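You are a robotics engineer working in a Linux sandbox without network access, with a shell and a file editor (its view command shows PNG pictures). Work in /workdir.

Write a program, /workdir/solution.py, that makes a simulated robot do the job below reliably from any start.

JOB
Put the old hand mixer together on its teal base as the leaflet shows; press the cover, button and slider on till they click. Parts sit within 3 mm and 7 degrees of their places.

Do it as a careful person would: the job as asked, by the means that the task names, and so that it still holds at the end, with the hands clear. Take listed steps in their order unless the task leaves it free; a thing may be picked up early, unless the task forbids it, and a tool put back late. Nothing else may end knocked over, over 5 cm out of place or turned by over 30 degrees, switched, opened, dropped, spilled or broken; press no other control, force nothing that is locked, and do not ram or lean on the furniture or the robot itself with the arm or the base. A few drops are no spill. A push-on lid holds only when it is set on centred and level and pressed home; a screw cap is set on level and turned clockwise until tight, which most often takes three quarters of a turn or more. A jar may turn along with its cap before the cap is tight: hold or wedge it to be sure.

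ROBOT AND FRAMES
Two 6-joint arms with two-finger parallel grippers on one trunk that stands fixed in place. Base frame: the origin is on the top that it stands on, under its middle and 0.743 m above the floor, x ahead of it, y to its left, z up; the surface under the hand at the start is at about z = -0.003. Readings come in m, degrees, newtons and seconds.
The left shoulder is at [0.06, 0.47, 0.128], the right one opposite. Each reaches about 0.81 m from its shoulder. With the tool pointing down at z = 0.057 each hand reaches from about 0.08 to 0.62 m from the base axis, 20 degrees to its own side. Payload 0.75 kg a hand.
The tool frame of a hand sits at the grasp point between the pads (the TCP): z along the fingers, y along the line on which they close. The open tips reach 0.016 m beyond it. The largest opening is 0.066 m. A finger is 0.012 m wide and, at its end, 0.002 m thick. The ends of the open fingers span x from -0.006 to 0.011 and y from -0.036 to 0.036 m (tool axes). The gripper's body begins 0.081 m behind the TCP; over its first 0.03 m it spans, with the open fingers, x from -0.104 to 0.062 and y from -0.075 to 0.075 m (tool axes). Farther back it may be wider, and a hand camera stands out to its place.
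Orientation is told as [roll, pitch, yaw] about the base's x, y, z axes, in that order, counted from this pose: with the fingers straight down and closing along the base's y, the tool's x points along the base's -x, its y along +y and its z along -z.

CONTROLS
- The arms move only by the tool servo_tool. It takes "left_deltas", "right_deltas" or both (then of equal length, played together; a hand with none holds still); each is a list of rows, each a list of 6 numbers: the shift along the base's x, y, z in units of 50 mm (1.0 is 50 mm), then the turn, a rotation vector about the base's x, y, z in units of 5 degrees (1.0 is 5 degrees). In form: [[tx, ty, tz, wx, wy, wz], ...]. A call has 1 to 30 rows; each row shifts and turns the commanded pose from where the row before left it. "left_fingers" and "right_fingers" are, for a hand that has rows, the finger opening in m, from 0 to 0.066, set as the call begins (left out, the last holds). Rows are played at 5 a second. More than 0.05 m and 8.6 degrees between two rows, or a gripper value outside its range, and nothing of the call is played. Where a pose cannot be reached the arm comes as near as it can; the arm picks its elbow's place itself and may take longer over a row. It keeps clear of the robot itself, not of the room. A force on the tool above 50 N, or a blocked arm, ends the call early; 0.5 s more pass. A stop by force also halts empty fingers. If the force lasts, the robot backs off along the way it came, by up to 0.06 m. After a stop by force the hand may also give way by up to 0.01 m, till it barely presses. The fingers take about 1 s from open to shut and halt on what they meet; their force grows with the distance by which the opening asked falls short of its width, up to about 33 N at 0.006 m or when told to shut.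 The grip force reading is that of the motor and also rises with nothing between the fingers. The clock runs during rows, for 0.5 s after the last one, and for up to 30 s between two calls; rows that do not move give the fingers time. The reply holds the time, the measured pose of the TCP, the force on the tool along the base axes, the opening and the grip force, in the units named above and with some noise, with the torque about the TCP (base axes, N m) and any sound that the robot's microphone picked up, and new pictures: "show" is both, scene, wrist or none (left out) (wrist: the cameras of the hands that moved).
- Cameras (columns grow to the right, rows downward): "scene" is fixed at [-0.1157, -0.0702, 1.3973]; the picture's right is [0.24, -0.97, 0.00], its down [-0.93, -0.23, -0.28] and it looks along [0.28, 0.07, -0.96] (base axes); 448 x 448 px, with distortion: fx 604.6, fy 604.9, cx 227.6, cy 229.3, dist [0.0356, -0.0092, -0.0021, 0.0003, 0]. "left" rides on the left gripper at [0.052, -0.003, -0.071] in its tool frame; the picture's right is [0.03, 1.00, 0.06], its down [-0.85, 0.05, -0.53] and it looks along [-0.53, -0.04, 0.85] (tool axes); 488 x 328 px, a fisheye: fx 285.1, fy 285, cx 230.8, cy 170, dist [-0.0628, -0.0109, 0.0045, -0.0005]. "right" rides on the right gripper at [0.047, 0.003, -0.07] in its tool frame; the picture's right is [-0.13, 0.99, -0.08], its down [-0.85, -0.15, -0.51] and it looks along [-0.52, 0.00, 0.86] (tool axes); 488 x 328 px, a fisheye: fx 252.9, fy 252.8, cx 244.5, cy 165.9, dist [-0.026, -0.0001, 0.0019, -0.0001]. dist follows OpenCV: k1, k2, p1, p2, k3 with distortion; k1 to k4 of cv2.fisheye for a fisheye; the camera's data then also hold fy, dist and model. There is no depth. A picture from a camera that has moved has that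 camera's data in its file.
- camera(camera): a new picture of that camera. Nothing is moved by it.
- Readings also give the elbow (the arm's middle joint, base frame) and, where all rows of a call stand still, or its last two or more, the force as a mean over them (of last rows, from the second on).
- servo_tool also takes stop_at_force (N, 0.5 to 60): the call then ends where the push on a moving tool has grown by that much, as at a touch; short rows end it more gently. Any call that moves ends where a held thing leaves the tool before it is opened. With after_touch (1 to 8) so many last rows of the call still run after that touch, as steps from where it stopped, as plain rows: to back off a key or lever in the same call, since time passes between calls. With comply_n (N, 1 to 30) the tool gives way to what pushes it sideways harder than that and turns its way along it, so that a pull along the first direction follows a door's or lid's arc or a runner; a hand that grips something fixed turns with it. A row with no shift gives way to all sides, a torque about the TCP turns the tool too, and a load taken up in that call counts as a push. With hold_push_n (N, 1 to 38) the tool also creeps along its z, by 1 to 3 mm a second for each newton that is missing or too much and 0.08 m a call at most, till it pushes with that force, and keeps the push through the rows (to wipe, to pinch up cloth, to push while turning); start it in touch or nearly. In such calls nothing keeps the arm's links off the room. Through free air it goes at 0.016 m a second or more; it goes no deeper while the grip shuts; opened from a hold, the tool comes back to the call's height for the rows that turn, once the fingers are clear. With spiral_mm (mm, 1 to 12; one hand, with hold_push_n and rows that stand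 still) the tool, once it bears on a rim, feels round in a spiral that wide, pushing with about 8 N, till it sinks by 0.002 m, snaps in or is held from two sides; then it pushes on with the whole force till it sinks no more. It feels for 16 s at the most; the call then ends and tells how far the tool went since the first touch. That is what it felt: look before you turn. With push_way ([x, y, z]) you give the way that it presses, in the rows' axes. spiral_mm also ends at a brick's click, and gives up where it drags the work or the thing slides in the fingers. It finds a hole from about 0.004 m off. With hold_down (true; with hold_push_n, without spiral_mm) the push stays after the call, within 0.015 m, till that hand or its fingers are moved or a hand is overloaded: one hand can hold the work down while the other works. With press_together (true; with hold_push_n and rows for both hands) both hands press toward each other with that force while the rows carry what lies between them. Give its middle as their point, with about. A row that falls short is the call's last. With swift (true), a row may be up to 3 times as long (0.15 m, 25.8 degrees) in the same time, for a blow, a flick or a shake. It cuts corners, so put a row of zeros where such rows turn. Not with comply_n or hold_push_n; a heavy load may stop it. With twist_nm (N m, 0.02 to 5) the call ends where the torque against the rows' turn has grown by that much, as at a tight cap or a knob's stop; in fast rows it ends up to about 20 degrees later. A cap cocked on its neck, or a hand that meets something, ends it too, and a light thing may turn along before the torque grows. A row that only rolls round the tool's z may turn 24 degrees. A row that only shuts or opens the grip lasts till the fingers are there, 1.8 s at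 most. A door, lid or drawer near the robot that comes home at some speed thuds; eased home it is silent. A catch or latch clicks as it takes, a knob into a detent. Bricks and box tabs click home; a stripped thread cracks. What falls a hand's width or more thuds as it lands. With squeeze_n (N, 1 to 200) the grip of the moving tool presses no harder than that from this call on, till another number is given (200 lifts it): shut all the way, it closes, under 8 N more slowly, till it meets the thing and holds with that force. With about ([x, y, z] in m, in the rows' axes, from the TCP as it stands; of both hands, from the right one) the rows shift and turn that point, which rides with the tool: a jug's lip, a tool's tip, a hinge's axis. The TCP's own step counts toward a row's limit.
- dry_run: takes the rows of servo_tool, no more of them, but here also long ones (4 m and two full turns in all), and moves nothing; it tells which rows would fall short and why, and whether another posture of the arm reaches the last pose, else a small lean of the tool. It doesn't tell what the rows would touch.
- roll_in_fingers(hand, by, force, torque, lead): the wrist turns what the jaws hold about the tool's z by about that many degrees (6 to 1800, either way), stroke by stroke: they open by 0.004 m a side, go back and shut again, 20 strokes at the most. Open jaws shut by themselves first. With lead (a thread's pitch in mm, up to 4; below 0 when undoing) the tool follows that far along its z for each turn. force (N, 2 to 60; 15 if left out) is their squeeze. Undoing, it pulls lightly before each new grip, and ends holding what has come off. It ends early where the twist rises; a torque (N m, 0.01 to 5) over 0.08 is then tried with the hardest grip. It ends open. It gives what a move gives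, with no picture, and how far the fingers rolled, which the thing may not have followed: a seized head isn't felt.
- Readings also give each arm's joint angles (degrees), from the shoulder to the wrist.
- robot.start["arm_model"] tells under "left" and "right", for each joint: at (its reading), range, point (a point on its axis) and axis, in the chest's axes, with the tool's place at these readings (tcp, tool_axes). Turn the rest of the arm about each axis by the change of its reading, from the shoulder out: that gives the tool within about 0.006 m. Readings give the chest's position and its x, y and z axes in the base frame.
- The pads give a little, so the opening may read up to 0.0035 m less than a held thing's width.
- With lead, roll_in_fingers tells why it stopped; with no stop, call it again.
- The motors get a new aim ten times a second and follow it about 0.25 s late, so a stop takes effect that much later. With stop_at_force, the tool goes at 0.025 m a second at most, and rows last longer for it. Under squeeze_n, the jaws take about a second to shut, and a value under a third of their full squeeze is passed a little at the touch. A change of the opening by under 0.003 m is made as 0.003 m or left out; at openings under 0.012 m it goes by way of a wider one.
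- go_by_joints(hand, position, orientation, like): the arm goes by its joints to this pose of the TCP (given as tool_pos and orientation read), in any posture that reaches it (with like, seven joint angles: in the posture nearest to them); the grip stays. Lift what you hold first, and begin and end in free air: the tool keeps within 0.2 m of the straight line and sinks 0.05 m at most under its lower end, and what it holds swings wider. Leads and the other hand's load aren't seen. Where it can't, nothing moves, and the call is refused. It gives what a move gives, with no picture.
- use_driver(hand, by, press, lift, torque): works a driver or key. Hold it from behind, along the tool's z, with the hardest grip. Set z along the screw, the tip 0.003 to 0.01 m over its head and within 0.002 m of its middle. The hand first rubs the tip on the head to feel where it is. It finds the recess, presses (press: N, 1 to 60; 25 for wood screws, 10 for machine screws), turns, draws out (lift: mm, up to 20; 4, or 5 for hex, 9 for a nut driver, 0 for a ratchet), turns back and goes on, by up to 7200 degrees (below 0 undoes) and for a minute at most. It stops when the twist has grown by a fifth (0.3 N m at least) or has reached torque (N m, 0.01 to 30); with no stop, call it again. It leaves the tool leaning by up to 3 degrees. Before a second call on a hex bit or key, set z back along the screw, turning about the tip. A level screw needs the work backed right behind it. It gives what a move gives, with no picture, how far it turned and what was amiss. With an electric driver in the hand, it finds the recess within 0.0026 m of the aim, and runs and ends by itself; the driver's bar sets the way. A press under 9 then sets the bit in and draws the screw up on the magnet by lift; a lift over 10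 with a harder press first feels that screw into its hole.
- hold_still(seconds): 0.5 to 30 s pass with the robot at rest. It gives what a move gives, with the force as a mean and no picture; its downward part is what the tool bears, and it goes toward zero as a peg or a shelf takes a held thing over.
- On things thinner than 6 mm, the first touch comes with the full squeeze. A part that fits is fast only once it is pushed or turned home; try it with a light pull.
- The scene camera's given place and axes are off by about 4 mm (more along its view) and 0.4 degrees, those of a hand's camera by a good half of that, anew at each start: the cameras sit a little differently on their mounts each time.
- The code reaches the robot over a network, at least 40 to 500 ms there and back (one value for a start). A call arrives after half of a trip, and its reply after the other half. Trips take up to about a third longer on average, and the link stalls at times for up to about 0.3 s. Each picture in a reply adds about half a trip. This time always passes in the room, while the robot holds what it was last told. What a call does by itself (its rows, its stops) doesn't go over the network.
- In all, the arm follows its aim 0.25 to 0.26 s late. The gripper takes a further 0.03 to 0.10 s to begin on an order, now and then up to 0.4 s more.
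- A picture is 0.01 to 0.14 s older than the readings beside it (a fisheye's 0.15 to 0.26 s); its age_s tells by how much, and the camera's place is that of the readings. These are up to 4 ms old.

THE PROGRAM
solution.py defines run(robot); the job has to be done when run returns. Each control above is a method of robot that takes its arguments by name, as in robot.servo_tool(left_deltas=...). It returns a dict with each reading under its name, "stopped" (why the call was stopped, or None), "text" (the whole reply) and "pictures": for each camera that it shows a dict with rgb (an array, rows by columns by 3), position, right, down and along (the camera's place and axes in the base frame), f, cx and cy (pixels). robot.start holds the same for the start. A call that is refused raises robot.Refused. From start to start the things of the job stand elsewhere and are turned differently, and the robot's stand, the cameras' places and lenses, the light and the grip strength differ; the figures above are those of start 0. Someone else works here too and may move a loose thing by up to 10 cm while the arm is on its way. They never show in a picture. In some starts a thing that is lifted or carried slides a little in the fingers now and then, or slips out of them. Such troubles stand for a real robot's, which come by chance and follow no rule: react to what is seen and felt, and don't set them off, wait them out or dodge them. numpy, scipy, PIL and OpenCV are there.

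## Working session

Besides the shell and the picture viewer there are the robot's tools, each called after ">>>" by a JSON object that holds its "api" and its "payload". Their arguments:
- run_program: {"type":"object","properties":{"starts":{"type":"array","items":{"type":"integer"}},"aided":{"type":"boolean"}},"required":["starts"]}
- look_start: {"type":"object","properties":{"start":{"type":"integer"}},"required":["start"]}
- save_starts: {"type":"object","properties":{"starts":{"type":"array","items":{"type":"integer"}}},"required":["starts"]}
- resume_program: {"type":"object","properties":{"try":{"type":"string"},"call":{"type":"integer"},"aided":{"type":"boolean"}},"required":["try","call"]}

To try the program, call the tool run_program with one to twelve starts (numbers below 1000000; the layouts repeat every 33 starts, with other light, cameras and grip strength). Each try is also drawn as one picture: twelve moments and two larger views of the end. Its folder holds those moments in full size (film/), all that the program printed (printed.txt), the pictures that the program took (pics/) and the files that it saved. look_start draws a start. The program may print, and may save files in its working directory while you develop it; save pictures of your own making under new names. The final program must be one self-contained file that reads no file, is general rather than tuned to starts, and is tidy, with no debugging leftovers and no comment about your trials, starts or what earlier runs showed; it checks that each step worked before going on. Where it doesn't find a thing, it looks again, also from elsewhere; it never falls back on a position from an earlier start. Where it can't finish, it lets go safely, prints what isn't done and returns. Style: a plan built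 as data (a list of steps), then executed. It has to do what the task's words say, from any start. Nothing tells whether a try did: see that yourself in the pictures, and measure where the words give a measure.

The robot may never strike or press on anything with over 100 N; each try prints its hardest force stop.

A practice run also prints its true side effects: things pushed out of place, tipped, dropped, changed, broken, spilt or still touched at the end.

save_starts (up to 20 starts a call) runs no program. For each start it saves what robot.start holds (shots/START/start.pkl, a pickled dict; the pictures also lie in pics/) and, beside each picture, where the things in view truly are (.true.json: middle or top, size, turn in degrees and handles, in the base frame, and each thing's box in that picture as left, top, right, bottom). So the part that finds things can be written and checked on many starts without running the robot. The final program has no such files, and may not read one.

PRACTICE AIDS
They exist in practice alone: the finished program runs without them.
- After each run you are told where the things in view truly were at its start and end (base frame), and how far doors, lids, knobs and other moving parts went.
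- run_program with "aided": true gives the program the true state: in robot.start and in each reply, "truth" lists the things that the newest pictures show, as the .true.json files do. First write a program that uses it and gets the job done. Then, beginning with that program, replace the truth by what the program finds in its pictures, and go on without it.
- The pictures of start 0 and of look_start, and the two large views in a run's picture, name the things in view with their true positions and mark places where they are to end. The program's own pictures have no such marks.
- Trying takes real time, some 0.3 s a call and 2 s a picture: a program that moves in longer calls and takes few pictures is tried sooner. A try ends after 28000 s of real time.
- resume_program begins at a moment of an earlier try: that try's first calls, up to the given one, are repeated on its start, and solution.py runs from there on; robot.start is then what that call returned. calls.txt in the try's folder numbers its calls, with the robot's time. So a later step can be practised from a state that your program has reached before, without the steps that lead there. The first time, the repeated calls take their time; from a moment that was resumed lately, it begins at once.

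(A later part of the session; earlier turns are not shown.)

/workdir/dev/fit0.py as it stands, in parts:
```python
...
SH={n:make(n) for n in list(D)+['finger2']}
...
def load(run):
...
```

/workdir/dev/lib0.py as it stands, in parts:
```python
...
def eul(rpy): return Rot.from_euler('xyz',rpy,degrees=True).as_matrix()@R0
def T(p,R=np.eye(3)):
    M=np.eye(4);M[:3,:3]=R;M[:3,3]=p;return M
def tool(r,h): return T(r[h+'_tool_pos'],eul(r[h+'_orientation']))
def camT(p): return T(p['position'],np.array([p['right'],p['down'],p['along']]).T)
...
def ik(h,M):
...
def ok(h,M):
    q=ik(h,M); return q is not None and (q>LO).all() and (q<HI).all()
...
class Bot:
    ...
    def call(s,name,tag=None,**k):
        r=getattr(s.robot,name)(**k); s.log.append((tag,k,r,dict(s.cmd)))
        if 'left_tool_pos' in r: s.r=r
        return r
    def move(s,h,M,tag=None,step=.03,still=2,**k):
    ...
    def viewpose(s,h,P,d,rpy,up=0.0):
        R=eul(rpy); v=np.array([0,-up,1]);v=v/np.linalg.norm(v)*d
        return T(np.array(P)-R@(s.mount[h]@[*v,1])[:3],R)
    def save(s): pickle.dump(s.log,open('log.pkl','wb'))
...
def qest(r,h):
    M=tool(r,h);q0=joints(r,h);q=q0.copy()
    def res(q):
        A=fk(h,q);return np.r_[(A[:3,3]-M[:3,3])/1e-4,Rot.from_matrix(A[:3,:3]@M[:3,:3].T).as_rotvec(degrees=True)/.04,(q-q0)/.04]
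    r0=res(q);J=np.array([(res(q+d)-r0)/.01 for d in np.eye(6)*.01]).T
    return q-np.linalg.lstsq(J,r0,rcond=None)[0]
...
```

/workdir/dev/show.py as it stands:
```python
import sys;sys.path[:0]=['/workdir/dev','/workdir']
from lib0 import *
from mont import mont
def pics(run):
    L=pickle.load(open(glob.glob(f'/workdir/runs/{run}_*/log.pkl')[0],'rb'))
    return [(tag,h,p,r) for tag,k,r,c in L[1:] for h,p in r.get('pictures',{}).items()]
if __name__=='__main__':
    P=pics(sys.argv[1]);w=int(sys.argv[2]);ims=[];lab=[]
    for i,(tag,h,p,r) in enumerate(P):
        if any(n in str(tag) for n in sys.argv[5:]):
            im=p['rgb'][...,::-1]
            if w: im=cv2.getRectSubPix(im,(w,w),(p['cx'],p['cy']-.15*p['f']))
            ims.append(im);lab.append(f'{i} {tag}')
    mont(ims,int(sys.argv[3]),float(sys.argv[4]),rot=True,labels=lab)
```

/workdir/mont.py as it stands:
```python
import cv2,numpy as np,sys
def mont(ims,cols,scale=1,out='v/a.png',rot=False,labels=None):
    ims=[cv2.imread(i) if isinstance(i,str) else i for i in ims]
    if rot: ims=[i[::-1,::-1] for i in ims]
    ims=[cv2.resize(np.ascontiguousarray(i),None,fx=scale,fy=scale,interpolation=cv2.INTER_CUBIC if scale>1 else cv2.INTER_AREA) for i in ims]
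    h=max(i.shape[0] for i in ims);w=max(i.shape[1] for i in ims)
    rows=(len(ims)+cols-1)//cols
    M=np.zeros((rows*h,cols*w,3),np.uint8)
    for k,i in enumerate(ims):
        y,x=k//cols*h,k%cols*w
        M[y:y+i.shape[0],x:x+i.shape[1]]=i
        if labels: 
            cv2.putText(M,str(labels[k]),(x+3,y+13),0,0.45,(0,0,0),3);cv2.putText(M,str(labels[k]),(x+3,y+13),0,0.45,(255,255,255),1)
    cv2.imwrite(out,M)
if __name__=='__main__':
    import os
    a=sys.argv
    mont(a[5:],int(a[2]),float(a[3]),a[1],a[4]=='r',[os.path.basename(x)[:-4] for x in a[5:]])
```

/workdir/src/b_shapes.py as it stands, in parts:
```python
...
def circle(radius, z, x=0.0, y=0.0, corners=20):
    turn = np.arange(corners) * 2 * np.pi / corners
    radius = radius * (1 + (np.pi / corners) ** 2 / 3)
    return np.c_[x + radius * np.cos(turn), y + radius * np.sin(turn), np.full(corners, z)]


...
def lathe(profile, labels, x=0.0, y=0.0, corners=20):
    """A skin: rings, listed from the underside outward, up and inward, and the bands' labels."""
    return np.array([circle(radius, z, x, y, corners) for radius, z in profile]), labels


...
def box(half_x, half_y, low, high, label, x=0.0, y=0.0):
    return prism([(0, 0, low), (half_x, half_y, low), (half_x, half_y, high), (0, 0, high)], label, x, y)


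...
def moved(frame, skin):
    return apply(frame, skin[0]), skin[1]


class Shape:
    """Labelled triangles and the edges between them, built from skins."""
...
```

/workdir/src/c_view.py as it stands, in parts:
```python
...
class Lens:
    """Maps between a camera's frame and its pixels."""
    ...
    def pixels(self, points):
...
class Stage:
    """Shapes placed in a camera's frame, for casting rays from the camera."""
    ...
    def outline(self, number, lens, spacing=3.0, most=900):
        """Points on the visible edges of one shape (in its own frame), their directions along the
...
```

```bash
cd /workdir && python3 - <<'E'
import pickle
s=pickle.load(open('shots/13/start.pkl','rb'))
for h in('left','right'):
    m=s['arm_model'][h]
    print(h,{k:(v if k!='joints' else [(j['range'],j['axis']) for j in v]) for k,v in m.items()})
E
cat > solution.py <<'E'
import sys; sys.path.insert(0,'/workdir/dev')
from lib0 import *
def run(robot):
    b=Bot(robot)
    for h,p in(('left',[.3,.2,.2]),('right',[.3,-.2,.22])):
        b.call('go_by_joints',hand=h,position=p,orientation=[0,0,0]);b.cmd[h]=T(p,eul([0,0,0]))
    P=np.array([.3,.08,.2])
    best=None
    for pitch in range(-80,81,10):
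        for yaw in range(-180,180,10):
            M=b.viewpose('right',P+[0,0,.06],.26,[0,pitch,yaw],.1);C=M@b.mount['right']
            if ok('right',M):
                c=np.linalg.norm(C[:3,2]-[0.2,1,-.1])
                if best is None or c<best[0]: best=(c,pitch,yaw,M)
    print(best,ik('right',best[3]))
    M=best[3]
    b.call('go_by_joints',hand='right',position=list(M[:3,3]),orientation=[0,best[1],best[2]]);b.cmd['right']=M
    for yaw,f in((90,.066),(45,.066),(0,.066),(-45,.02),(-90,.02),(-135,.02),(-180,.02)):
        b.move('left',T(P,eul([0,0,yaw])),left_fingers=f,still=4)
        b.call('camera',f'hand {yaw}',camera='right')
    print(b.log[-1][2].keys())
    b.save()
E
```

```text
left {'at': [53.47, 27.47, 0.0, 45.08, 0.12, 108.75, 53.06], 'range': [[-175.0, 175.0], [-104.0, 70.0], [0.0, 0.0], [2.0, 178.0], [-175.0, 175.0], [-105.0, 126.0], [-175.0, 175.0]], 'point': [[0.06, 0.47, -0.048], [0.06, 0.47, 0.0], [0.06, 0.47, 0.0], [0.1738, 0.3163, 0.2387], [0.2874, 0.163, 0.2987], [0.3441, 0.0864, 0.3287], [0.3426, 0.0881, 0.224]], 'axis': [[0.0, 0.0, -1.0], [0.8036, 0.5952, 0.0], [0.0, 0.0, 0.0], [0.8036, 0.5952, 0.0], [-0.5678, 0.7666, -0.2999], [0.804, 0.5947, -0.0021], [0.0151, -0.017, 0.9997]], 'slides': [False, False, False, False, False, False, False], 'tcp': [0.3412, 0.0898, 0.129], 'tool_axes': [[-0.9999, 0.007, 0.0145], [0.0073, 0.9998, 0.0169], [-0.0143, 0.017, -0.9998]]}
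right {'at': [50.0, 7.8, 0.0, 67.86, 0.09, 105.5, 49.69], 'range': [[-175.0, 175.0], [-104.0, 70.0], [0.0, 0.0], [2.0, 178.0], [-175.0, 175.0], [-105.0, 126.0], [-175.0, 175.0]], 'point': [[0.06, -0.47, -0.048], [0.06, -0.47, 0.0], [0.06, -0.47, 0.0], [0.1241, -0.3936, 0.2892], [0.2486, -0.2452, 0.3387], [0.3109, -0.171, 0.3635], [0.3094, -0.1725, 0.2588]], 'axis': [[0.0, 0.0, 1.0], [-0.7661, 0.6428, 0.0], [0.0, 0.0, 0.0], [-0.7661, 0.6428, 0.0], [0.6227, 0.7422, 0.2477], [-0.7663, 0.6424, 0.0016], [-0.0141, -0.0144, -0.9998]], 'slides': [False, False, False, False, False, False, False], 'tcp': [0.3082, -0.1738, 0.1638], 'tool_axes': [[-0.9999, -0.005, 0.0134], [-0.0052, 0.9999, -0.0144], [-0.0133, -0.0144, -0.9998]]}
```

>>> {"api": "run_program", "payload": {"starts": [13], "aided": true}}

```text
start 13: the program ran to its end; ended at 32 s after 17 calls; force stops 0; side effects: none; picture: runs/010_start13/film.png
truly, at the start (base frame, m): mixer base middle [0.258, -0.062, 0.032], turned 146.0 degrees; mixer motor middle [0.379, 0.156, 0.035], turned -55.0 degrees; capacitor middle [0.228, 0.353, 0.035], turned -60.0 degrees; switch block middle [0.308, 0.328, 0.061], turned -152.0 degrees; gear spindle middle [0.229, 0.177, 0.024], turned 89.0 degrees; gear spindle middle [0.226, 0.242, 0.024], turned -82.0 degrees; gear bridge middle [0.169, -0.272, 0.033], turned -144.0 degrees; eject spring middle [0.241, -0.258, 0.024], turned 75.0 degrees; eject plunger middle [0.334, -0.363, 0.036], turned -83.0 degrees; mixer cover middle [0.375, -0.229, 0.069], turned 80.0 degrees; eject button middle [0.453, -0.267, 0.025], turned 122.0 degrees; speed slider middle [0.347, 0.316, 0.024], turned 124.0 degrees; pine work board middle [0.304, -0.023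, 0.008], turned -87.0 degrees; mixer leaflet middle [0.596, -0.036, 0.132], turned -90.0 degrees
truly, at the end (base frame, m): mixer base middle [0.258, -0.062, 0.032], turned 146.0 degrees; mixer motor middle [0.379, 0.156, 0.035], turned -55.0 degrees; capacitor middle [0.228, 0.353, 0.035], turned -60.0 degrees; switch block middle [0.308, 0.328, 0.061], turned -152.0 degrees; gear spindle middle [0.229, 0.177, 0.024], turned 89.0 degrees; gear spindle middle [0.226, 0.242, 0.024], turned -82.0 degrees; gear bridge middle [0.169, -0.272, 0.033], turned -144.0 degrees; eject spring middle [0.241, -0.258, 0.024], turned 75.0 degrees; eject plunger middle [0.334, -0.363, 0.036], turned -83.0 degrees; mixer cover middle [0.375, -0.229, 0.069], turned 80.0 degrees; eject button middle [0.453, -0.267, 0.025], turned 122.0 degrees; speed slider middle [0.347, 0.316, 0.024], turned 124.0 degrees; pine work board middle [0.304, -0.023, 0.008], turned -87.0 degrees; mixer leaflet middle [0.596, -0.036, 0.132], turned -90.0 degrees
(np.float64(0.07948502248784158), -50, 80, array([[-0.1116189 , -0.98480775,  0.13302222,  0.24781991],
       [-0.63302222,  0.17364818,  0.75440651, -0.0846127 ],
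       [-0.76604444,  0.        , -0.64278761,  0.29084056],
       [ 0.        ,  0.        ,  0.        ,  1.        ]])) [ 55.51188644 -14.09590195 106.84224726  27.55090042  43.35327468
 -37.09259747]
dict_keys(['stopped', 'text', 'taken', 'truth', 'pictures'])
```

```bash
cd /workdir && python3 - <<'E'
import sys;sys.path[:0]=['dev']
from show import *
P=pics('010')
mont([P[i][2]['rgb'][...,::-1] for i in (0,1,2,4,5,6)],3,1,rot=False,labels=[P[i][0] for i in (0,1,2,4,5,6)])
E
```

```text
(no output)
```

View /workdir/v/a.png

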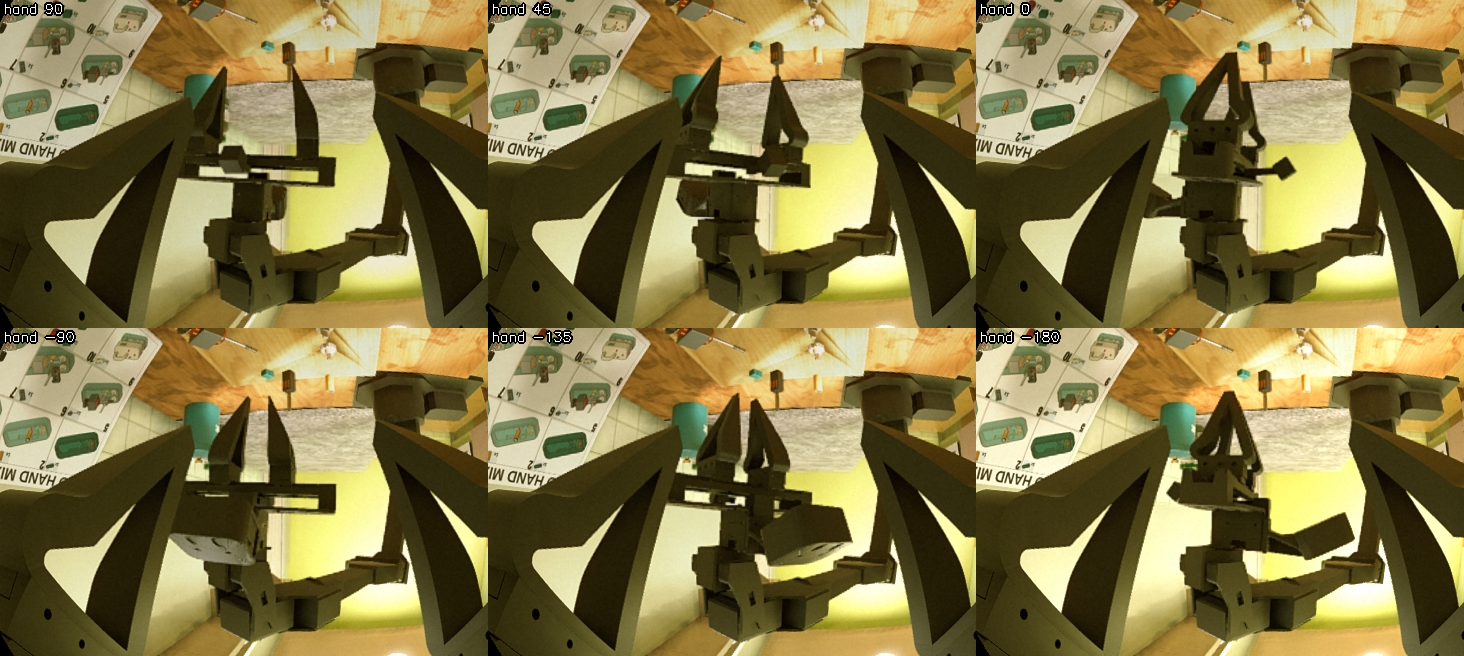

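```bash
cd /workdir && cat > src/a_geometry.py <<'E'
import base64
import itertools
import zlib
from collections import namedtuple

import cv2
import numpy as np
from scipy.spatial import ConvexHull, cKDTree
from scipy.spatial.transform import Rotation

MM = 1e-3
UP = np.array([0.0, 0.0, 1.0])
HANDS = ("left", "right")
OTHER = {"left": "right", "right": "left"}
SIDE = {"left": 1, "right": -1}


# ---------------------------------------------------------------- poses (4 x 4, metres, degrees)

def pose(at=(0, 0, 0), axes=np.eye(3)):
    out = np.zeros(np.broadcast_shapes(np.shape(at)[:-1], np.shape(axes)[:-2]) + (4, 4))
    out[..., :3, 3], out[..., :3, :3], out[..., 3, 3] = at, axes, 1
    return out


def shift(x=0.0, y=0.0, z=0.0):
    return pose(np.stack(np.broadcast_arrays(x, y, z), -1))


def plane_turn(i, j, degrees):
    out = np.zeros(np.shape(degrees) + (4, 4)) + np.eye(4)
    out[..., i, i] = out[..., j, j] = np.cos(np.radians(degrees))
    out[..., j, i] = np.sin(np.radians(degrees))
    out[..., i, j] = -out[..., j, i]
    return out


def rx(degrees):
    return plane_turn(1, 2, degrees)


def ry(degrees):
    return plane_turn(2, 0, degrees)


def rz(degrees):
    return plane_turn(0, 1, degrees)


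def rotation(vector):
    return cv2.Rodrigues(np.radians(np.asarray(vector, float)))[0]


def rotation_vector(matrix):
    return Rotation.from_matrix(matrix[..., :3, :3]).as_rotvec(degrees=True)


def inv(frame):
    return np.linalg.inv(frame)


def apply(frame, points):
    origin = frame[..., :3, 3] if np.ndim(points) == 1 else frame[..., None, :3, 3]
    return np.asarray(points) @ frame[..., :3, :3].swapaxes(-1, -2) + origin


def nudged(frame, step):
    """The pose shifted by step[:3] and turned about its own origin by step[3:], in outer axes."""
    return pose(frame[:3, 3] + step[:3], rotation(step[3:]) @ frame[:3, :3])


def step_between(a, b):
    """The step with which nudged() leads from a to b."""
    return np.concatenate([b[..., :3, 3] - a[..., :3, 3], rotation_vector(b @ inv(a))], -1)


def length(vectors):
    return np.sqrt(np.einsum("...k,...k", vectors, vectors))


def unit(vectors):
    return vectors / (length(vectors)[..., None] + 1e-15)


def angle(a, b):
    return np.degrees(np.arccos(np.clip((unit(a) * unit(b)).sum(-1), -1, 1)))


def bearing(x, y):
    return np.degrees(np.arctan2(y, x))


def swing(a, b):
    """The shortest rotation that takes direction a to direction b."""
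    return rotation(unit(np.cross(a, b) + [1e-12, 0, 0]) * angle(a, b))
E
cat > dev/armgeo.py <<'E'
from models import *
def block(x,y,z,label=ROBOT): return box((x[1]-x[0])/2,(y[1]-y[0])/2,z[0],z[1],label,sum(x)/2,sum(y)/2)
def ARM():
  return [
  Shape(block((-215,102),(-102,102),(-128,-118)),block((-195,0),(-45,45),(-118,-75)),lathe([(0,-118),(78,-118),(78,-48),(0,-48)],ROBOT,corners=8)),
  Shape(block((-22,22),(-56,56),(-48,16))),
  Shape(block((-15,15),(-55,55),(-12,50)),block((-10,10),(-20,20),(50,280)),block((-12,74),(-50,50),(279,321))),
  Shape(block((-12,50),(-55,55),(-14,14)),block((50,155),(-20,20),(-10,10)),block((150,200),(-30,30),(-21,21))),
  Shape(block((0,115),(-29,29),(-22,22))),
  Shape(block((-14,36),(-29,29),(-15,22)),block((30,70),(-19,19),(-14,38))),
  Shape(block((-20,20),(-20,20),(-130,-95)),block((-26,30),(-75,75),(-98,-81)),block((-60,-18),(-15,15),(-130,-106)),
        moved(shift(-82.5,0,-104.3)@ry(25),block((-21,21),(-21,21),(-13,11))))]
def chain(h,q):
    s=SIDE[h];m=-s;q=np.moveaxis(q,-1,0)
    F=[shift(.06,s*.47,.128)+0*rz(q[0])]
    for L in(rz(m*q[0]),ry(q[1]),shift(.06,0,.3)@ry(q[2]-90),shift(.2)@rx(m*q[3]),shift(.1)@ry(q[4]),rx(m*q[5])@shift(.1997)@ry(90)): F.append(F[-1]@L)
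    F[0]=F[0]@rz(m*90)
    return F
E
cat > dev/t5.py <<'E'
from fit0 import *
from armgeo import *
Vs=pickle.load(open('v006.pkl','rb'))
CAL={}
def tchain(h,q,x):
    S0=shift(.06,SIDE[h]*.47,0);B=nudged(S0,x[12:18]*U)@inv(S0);return [B@f for f in chain(h,q+x[:6])]
for h in HANDS:
    vs=[v for v in Vs if v.h==h and v.i not in(5,8,17,22,23,26,27,49)]
    for v in vs: v.qq=lib0.qest(v.r,h);v.m0=inv(v.tool0)@v.cam0
    sig=np.array([3]*6+[.3]*3+[.1]*3+[4]*3+[.5,.5,.01]);x0=np.zeros(18);x0[6:12]=step_between(vs[0].m0,vs[0].mount)/U-[.7,0,1.1,0,0,0]
    f=lambda x:np.concatenate([step_between(tchain(h,v.qq,x)[-1]@nudged(v.m0,x[6:12]*U)@shift(z=.13),v.cam@shift(z=.13))/U/[.5,.5,.5,.3,.3,.3] for v in vs]+[(x-x0)/sig])
    r=least_squares(f,x0,loss='soft_l1',x_scale=sig);CAL[h]=r.x;print(h,r.cost,r.x,x0[6:12])
pickle.dump(CAL,open('cal13.pkl','wb'))
E
cat > dev/t6.py <<'E'
from fit0 import *
from armgeo import *
CAL=pickle.load(open('cal13.pkl','rb'))
def tchain(h,q,x):
    S0=shift(.06,SIDE[h]*.47,0);B=nudged(S0,x[12:18]*U)@inv(S0);return [B@f for f in chain(h,q+x[:6])]
L=pickle.load(open('/workdir/runs/010_start13/log.pkl','rb'));ims=[];A=ARM()
for i,(tag,k,r,c) in enumerate(L):
    if tag and 'hand' in tag:
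        p=r['pictures']['right'];r=L[i-1][2];m=nudged(inv(lib0.tool(r,'right'))@lib0.camT(p),CAL['right'][6:12]*U)
        C=inv(tchain('right',lib0.qest(r,'right'),CAL['right'])[-1]@m);F=tchain('left',lib0.qest(r,'left'),CAL['left']);o=r['left_opening']/2
        st=Stage([(a,C@f) for a,f in zip(A,F)]+[(SH['finger'],C@F[-1]@shift(y=o)),(SH['finger2'],C@F[-1]@shift(y=-o))]);lens=Lens(p);z=2.5
        im=cv2.resize(((p['rgb'][...,::-1]/255.)**.6*255).astype(np.uint8),None,fx=z,fy=z,interpolation=cv2.INTER_CUBIC)
        for k,(sh,F) in enumerate(st.placed):
            P=st.outline(k,lens,spacing=6/z,most=3000)[0]
            for u in lens.pixels(apply(F,P)): cv2.circle(im,tuple((((u+.5)*z-.5)*8).round().astype(int).tolist()),6,(255,0,255),-1,cv2.LINE_AA,3)
        ims.append(im[80:800,380:1150])
mont([ims[i] for i in(0,2,4,6)],2,1,'/workdir/v/a.png',rot=True)
E
cd dev && python3 t5.py && python3 t6.py
```

```text
left 71.81721536710556 [-0.2  0.3  0.3  1.   1.6 -4.1 -0.8  1.8  1.4 -0.1 -0.2 -0.8  7.2  1.9 -0.1  0.1 -0.3  0. ] [-1.1  0.6 -1.1  0.3  1.3 -0.8]
right 27.205431535589547 [ 0.6  0.1  0.2 -2.  -0.9  0.1 -1.9  1.7 -3.1  0.  -0.3  0.  -1.6  1.   1.6 -0.3 -0.3  0. ] [-1.4  1.6 -1.8  0.1 -0.3  0. ]
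```

View /workdir/v/a.png

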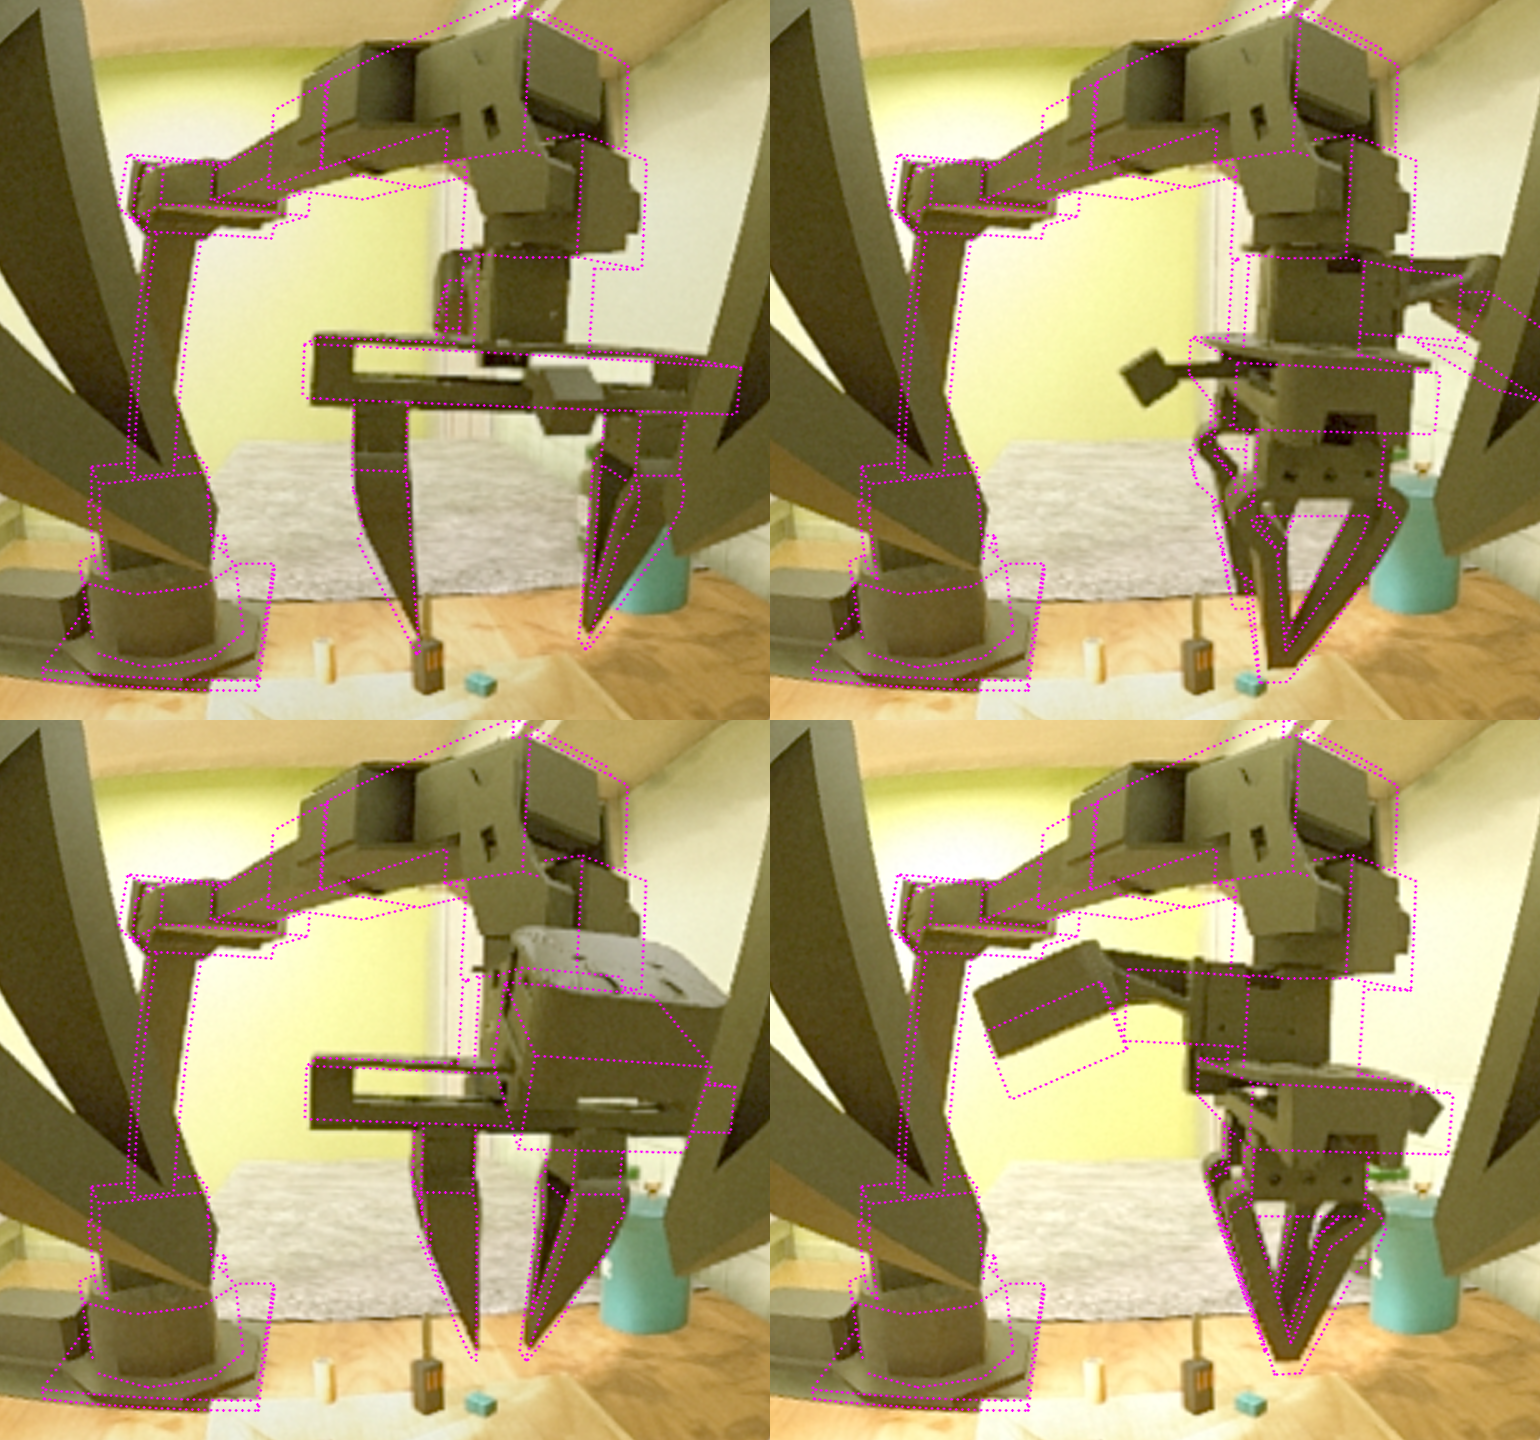

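>>> {"api": "run_program", "payload": {"starts": [24,5,32], "aided": true}}

```text
start 24: the program ran to its end; ended at 54 s after 27 calls; force stops 0; side effects: none; picture: runs/011_start24/film.png
truly, at the start (base frame, m): mixer base middle [0.292, 0.011, 0.022], turned 12.0 degrees; mixer motor middle [0.387, 0.17, 0.024], turned -24.0 degrees; capacitor middle [0.273, -0.133, 0.024], turned -106.0 degrees; switch block middle [0.297, 0.307, 0.048], turned 175.0 degrees; gear spindle middle [0.226, 0.164, 0.014], turned 38.0 degrees; gear spindle middle [0.331, 0.404, 0.01], turned -168.0 degrees; gear bridge middle [0.215, -0.178, 0.022], turned 114.0 degrees; eject spring middle [0.333, -0.394, -0.004], turned 177.0 degrees; eject plunger middle [0.162, 0.022, 0.025], turned 56.0 degrees; mixer cover middle [0.435, -0.274, 0.035], turned 70.0 degrees; eject button middle [0.299, -0.461, -0.003], turned -13.0 degrees; speed slider middle [0.201, 0.218, 0.014], turned 92.0 degrees; pine work board middle [0.309, -0.02, -0.001], turned -83.0 degrees; mixer leaflet middle [0.634, 0.011, 0.123], turned -91.0 degrees; pot of basil middle [0.647, -0.472, 0.115], turned 109.0 degrees
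truly, at the end (base frame, m): mixer base middle [0.292, 0.011, 0.022], turned 12.0 degrees; mixer motor middle [0.387, 0.17, 0.024], turned -24.0 degrees; capacitor middle [0.273, -0.133, 0.024], turned -106.0 degrees; switch block middle [0.297, 0.307, 0.048], turned 175.0 degrees; gear spindle middle [0.226, 0.164, 0.014], turned 38.0 degrees; gear spindle middle [0.331, 0.404, 0.01], turned -168.0 degrees; gear bridge middle [0.215, -0.178, 0.022], turned 114.0 degrees; eject spring middle [0.333, -0.394, -0.004], turned 177.0 degrees; eject plunger middle [0.162, 0.022, 0.025], turned 56.0 degrees; mixer cover middle [0.398, -0.269, 0.035], turned 95.0 degrees; eject button middle [0.299, -0.461, -0.003], turned -13.0 degrees; speed slider middle [0.201, 0.218, 0.014], turned 92.0 degrees; pot of basil middle [0.647, -0.472, 0.115], turned 109.0 degrees; pine work board middle [0.309, -0.02, -0.001], turned -83.0 degrees; mixer leaflet middle [0.634, 0.011, 0.123], turned -91.0 degrees; lid middle [0.68, 0.504, 0.132], turned -96.0 degrees
1799119103.7158513 1799119140.282753 0.463529128

start 5: the program ran to its end; ended at 52 s after 32 calls; force stops 0; side effects: none; picture: runs/011_start5/film.png
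truly, at the start (base frame, m): mixer base middle [0.272, 0.158, 0.025], turned 166.0 degrees; mixer motor middle [0.472, -0.02, 0.028], turned 162.0 degrees; capacitor middle [0.208, -0.035, 0.028], turned -59.0 degrees; switch block middle [0.369, 0.311, 0.053], turned 120.0 degrees; gear spindle middle [0.235, 0.418, 0.005], turned -176.0 degrees; gear spindle middle [0.287, 0.251, 0.017], turned 108.0 degrees; gear bridge middle [0.466, -0.254, 0.026], turned -168.0 degrees; eject spring middle [0.246, 0.031, 0.017], turned -41.0 degrees; eject plunger middle [0.297, -0.368, 0.029], turned -171.0 degrees; mixer cover middle [0.265, -0.242, 0.039], turned -67.0 degrees; eject button middle [0.359, -0.369, 0.018], turned -23.0 degrees; speed slider middle [0.17, 0.324, -0.001], turned 76.0 degrees; pine work board middle [0.348, -0.014, 0.001], turned -91.0 degrees; mixer leaflet middle [0.636, 0.019, 0.125], turned -88.0 degrees
truly, at the end (base frame, m): mixer base middle [0.272, 0.158, 0.025], turned 166.0 degrees; mixer motor middle [0.472, -0.02, 0.028], turned 162.0 degrees; capacitor middle [0.208, -0.035, 0.028], turned -59.0 degrees; switch block middle [0.369, 0.311, 0.053], turned 120.0 degrees; gear spindle middle [0.235, 0.418, 0.005], turned -176.0 degrees; gear spindle middle [0.287, 0.251, 0.017], turned 108.0 degrees; gear bridge middle [0.466, -0.254, 0.026], turned -168.0 degrees; eject spring middle [0.246, 0.031, 0.017], turned -41.0 degrees; mixer cover middle [0.265, -0.242, 0.039], turned -67.0 degrees; eject button middle [0.359, -0.369, 0.018], turned -23.0 degrees; speed slider middle [0.17, 0.324, -0.001], turned 76.0 degrees; pine work board middle [0.348, -0.014, 0.001], turned -91.0 degrees; mixer leaflet middle [0.636, 0.019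, 0.125], turned -88.0 degrees
1799119105.4443617 1799119141.9789317 0.445471757

start 32: the program ran to its end; ended at 51 s after 32 calls; force stops 0; side effects: none; picture: runs/011_start32/film.png
truly, at the start (base frame, m): mixer base middle [0.376, 0.027, 0.031], turned 64.0 degrees; mixer motor middle [0.482, 0.018, 0.033], turned 71.0 degrees; capacitor middle [0.35, 0.254, 0.033], turned -72.0 degrees; switch block middle [0.419, 0.322, 0.058], turned 9.0 degrees; gear spindle middle [0.302, 0.213, 0.023], turned -103.0 degrees; gear spindle middle [0.269, 0.416, 0.019], turned 91.0 degrees; gear bridge middle [0.16, -0.136, 0.009], turned -3.0 degrees; eject spring middle [0.198, 0.095, 0.005], turned 87.0 degrees; eject plunger middle [0.23, -0.324, 0.034], turned -75.0 degrees; mixer cover middle [0.482, -0.34, 0.036], turned 8.0 degrees; eject button middle [0.325, -0.251, 0.023], turned -41.0 degrees; speed slider middle [0.251, 0.337, 0.023], turned -26.0 degrees; pine work board middle [0.351, 0.015, 0.007], turned -94.0 degrees; mixer leaflet middle [0.63, -0.003, 0.132], turned -94.0 degrees
truly, at the end (base frame, m): mixer base middle [0.376, 0.027, 0.031], turned 64.0 degrees; mixer motor middle [0.482, 0.018, 0.033], turned 71.0 degrees; capacitor middle [0.35, 0.254, 0.033], turned -72.0 degrees; switch block middle [0.419, 0.322, 0.058], turned 9.0 degrees; gear spindle middle [0.302, 0.213, 0.023], turned -103.0 degrees; gear spindle middle [0.269, 0.416, 0.019], turned 91.0 degrees; gear bridge middle [0.16, -0.136, 0.009], turned -3.0 degrees; eject spring middle [0.198, 0.095, 0.005], turned 87.0 degrees; eject plunger middle [0.23, -0.324, 0.034], turned -75.0 degrees; mixer cover middle [0.482, -0.34, 0.036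], turned 8.0 degrees; eject button middle [0.325, -0.251, 0.023], turned -41.0 degrees; speed slider middle [0.251, 0.337, 0.023], turned -26.0 degrees; pine work board middle [0.351, 0.015, 0.007], turned -94.0 degrees; mixer leaflet middle [0.63, -0.003, 0.132], turned -94.0 degrees
1799119105.0570614 1799119140.3364043 0.425980244
```

```bash
cd /workdir
python3 - <<'E'
import sys;sys.path[:0]=['dev']
from show import *
ims=[];lab=[];big=[]
for s in(24,5,32):
    L=pickle.load(open(f'runs/011_start{s}/log.pkl','rb'))
    for tag,k,r,c in L[1:]:
        for h,p in r.get('pictures',{}).items():
            im=((p['rgb'][...,::-1]/255.)**.75*255).astype(np.uint8)
            if 'cover' in tag: big.append(im)
            else: ims.append(cv2.getRectSubPix(im,(120,120),(p['cx'],p['cy']-.15*p['f'])));lab.append(f'{s} {tag}')
print(len(ims),len(big))
mont(ims,6,2,rot=True,labels=lab);mont(big,3,.9,'v/b.png',rot=True)
E
```

```text
17 9
```

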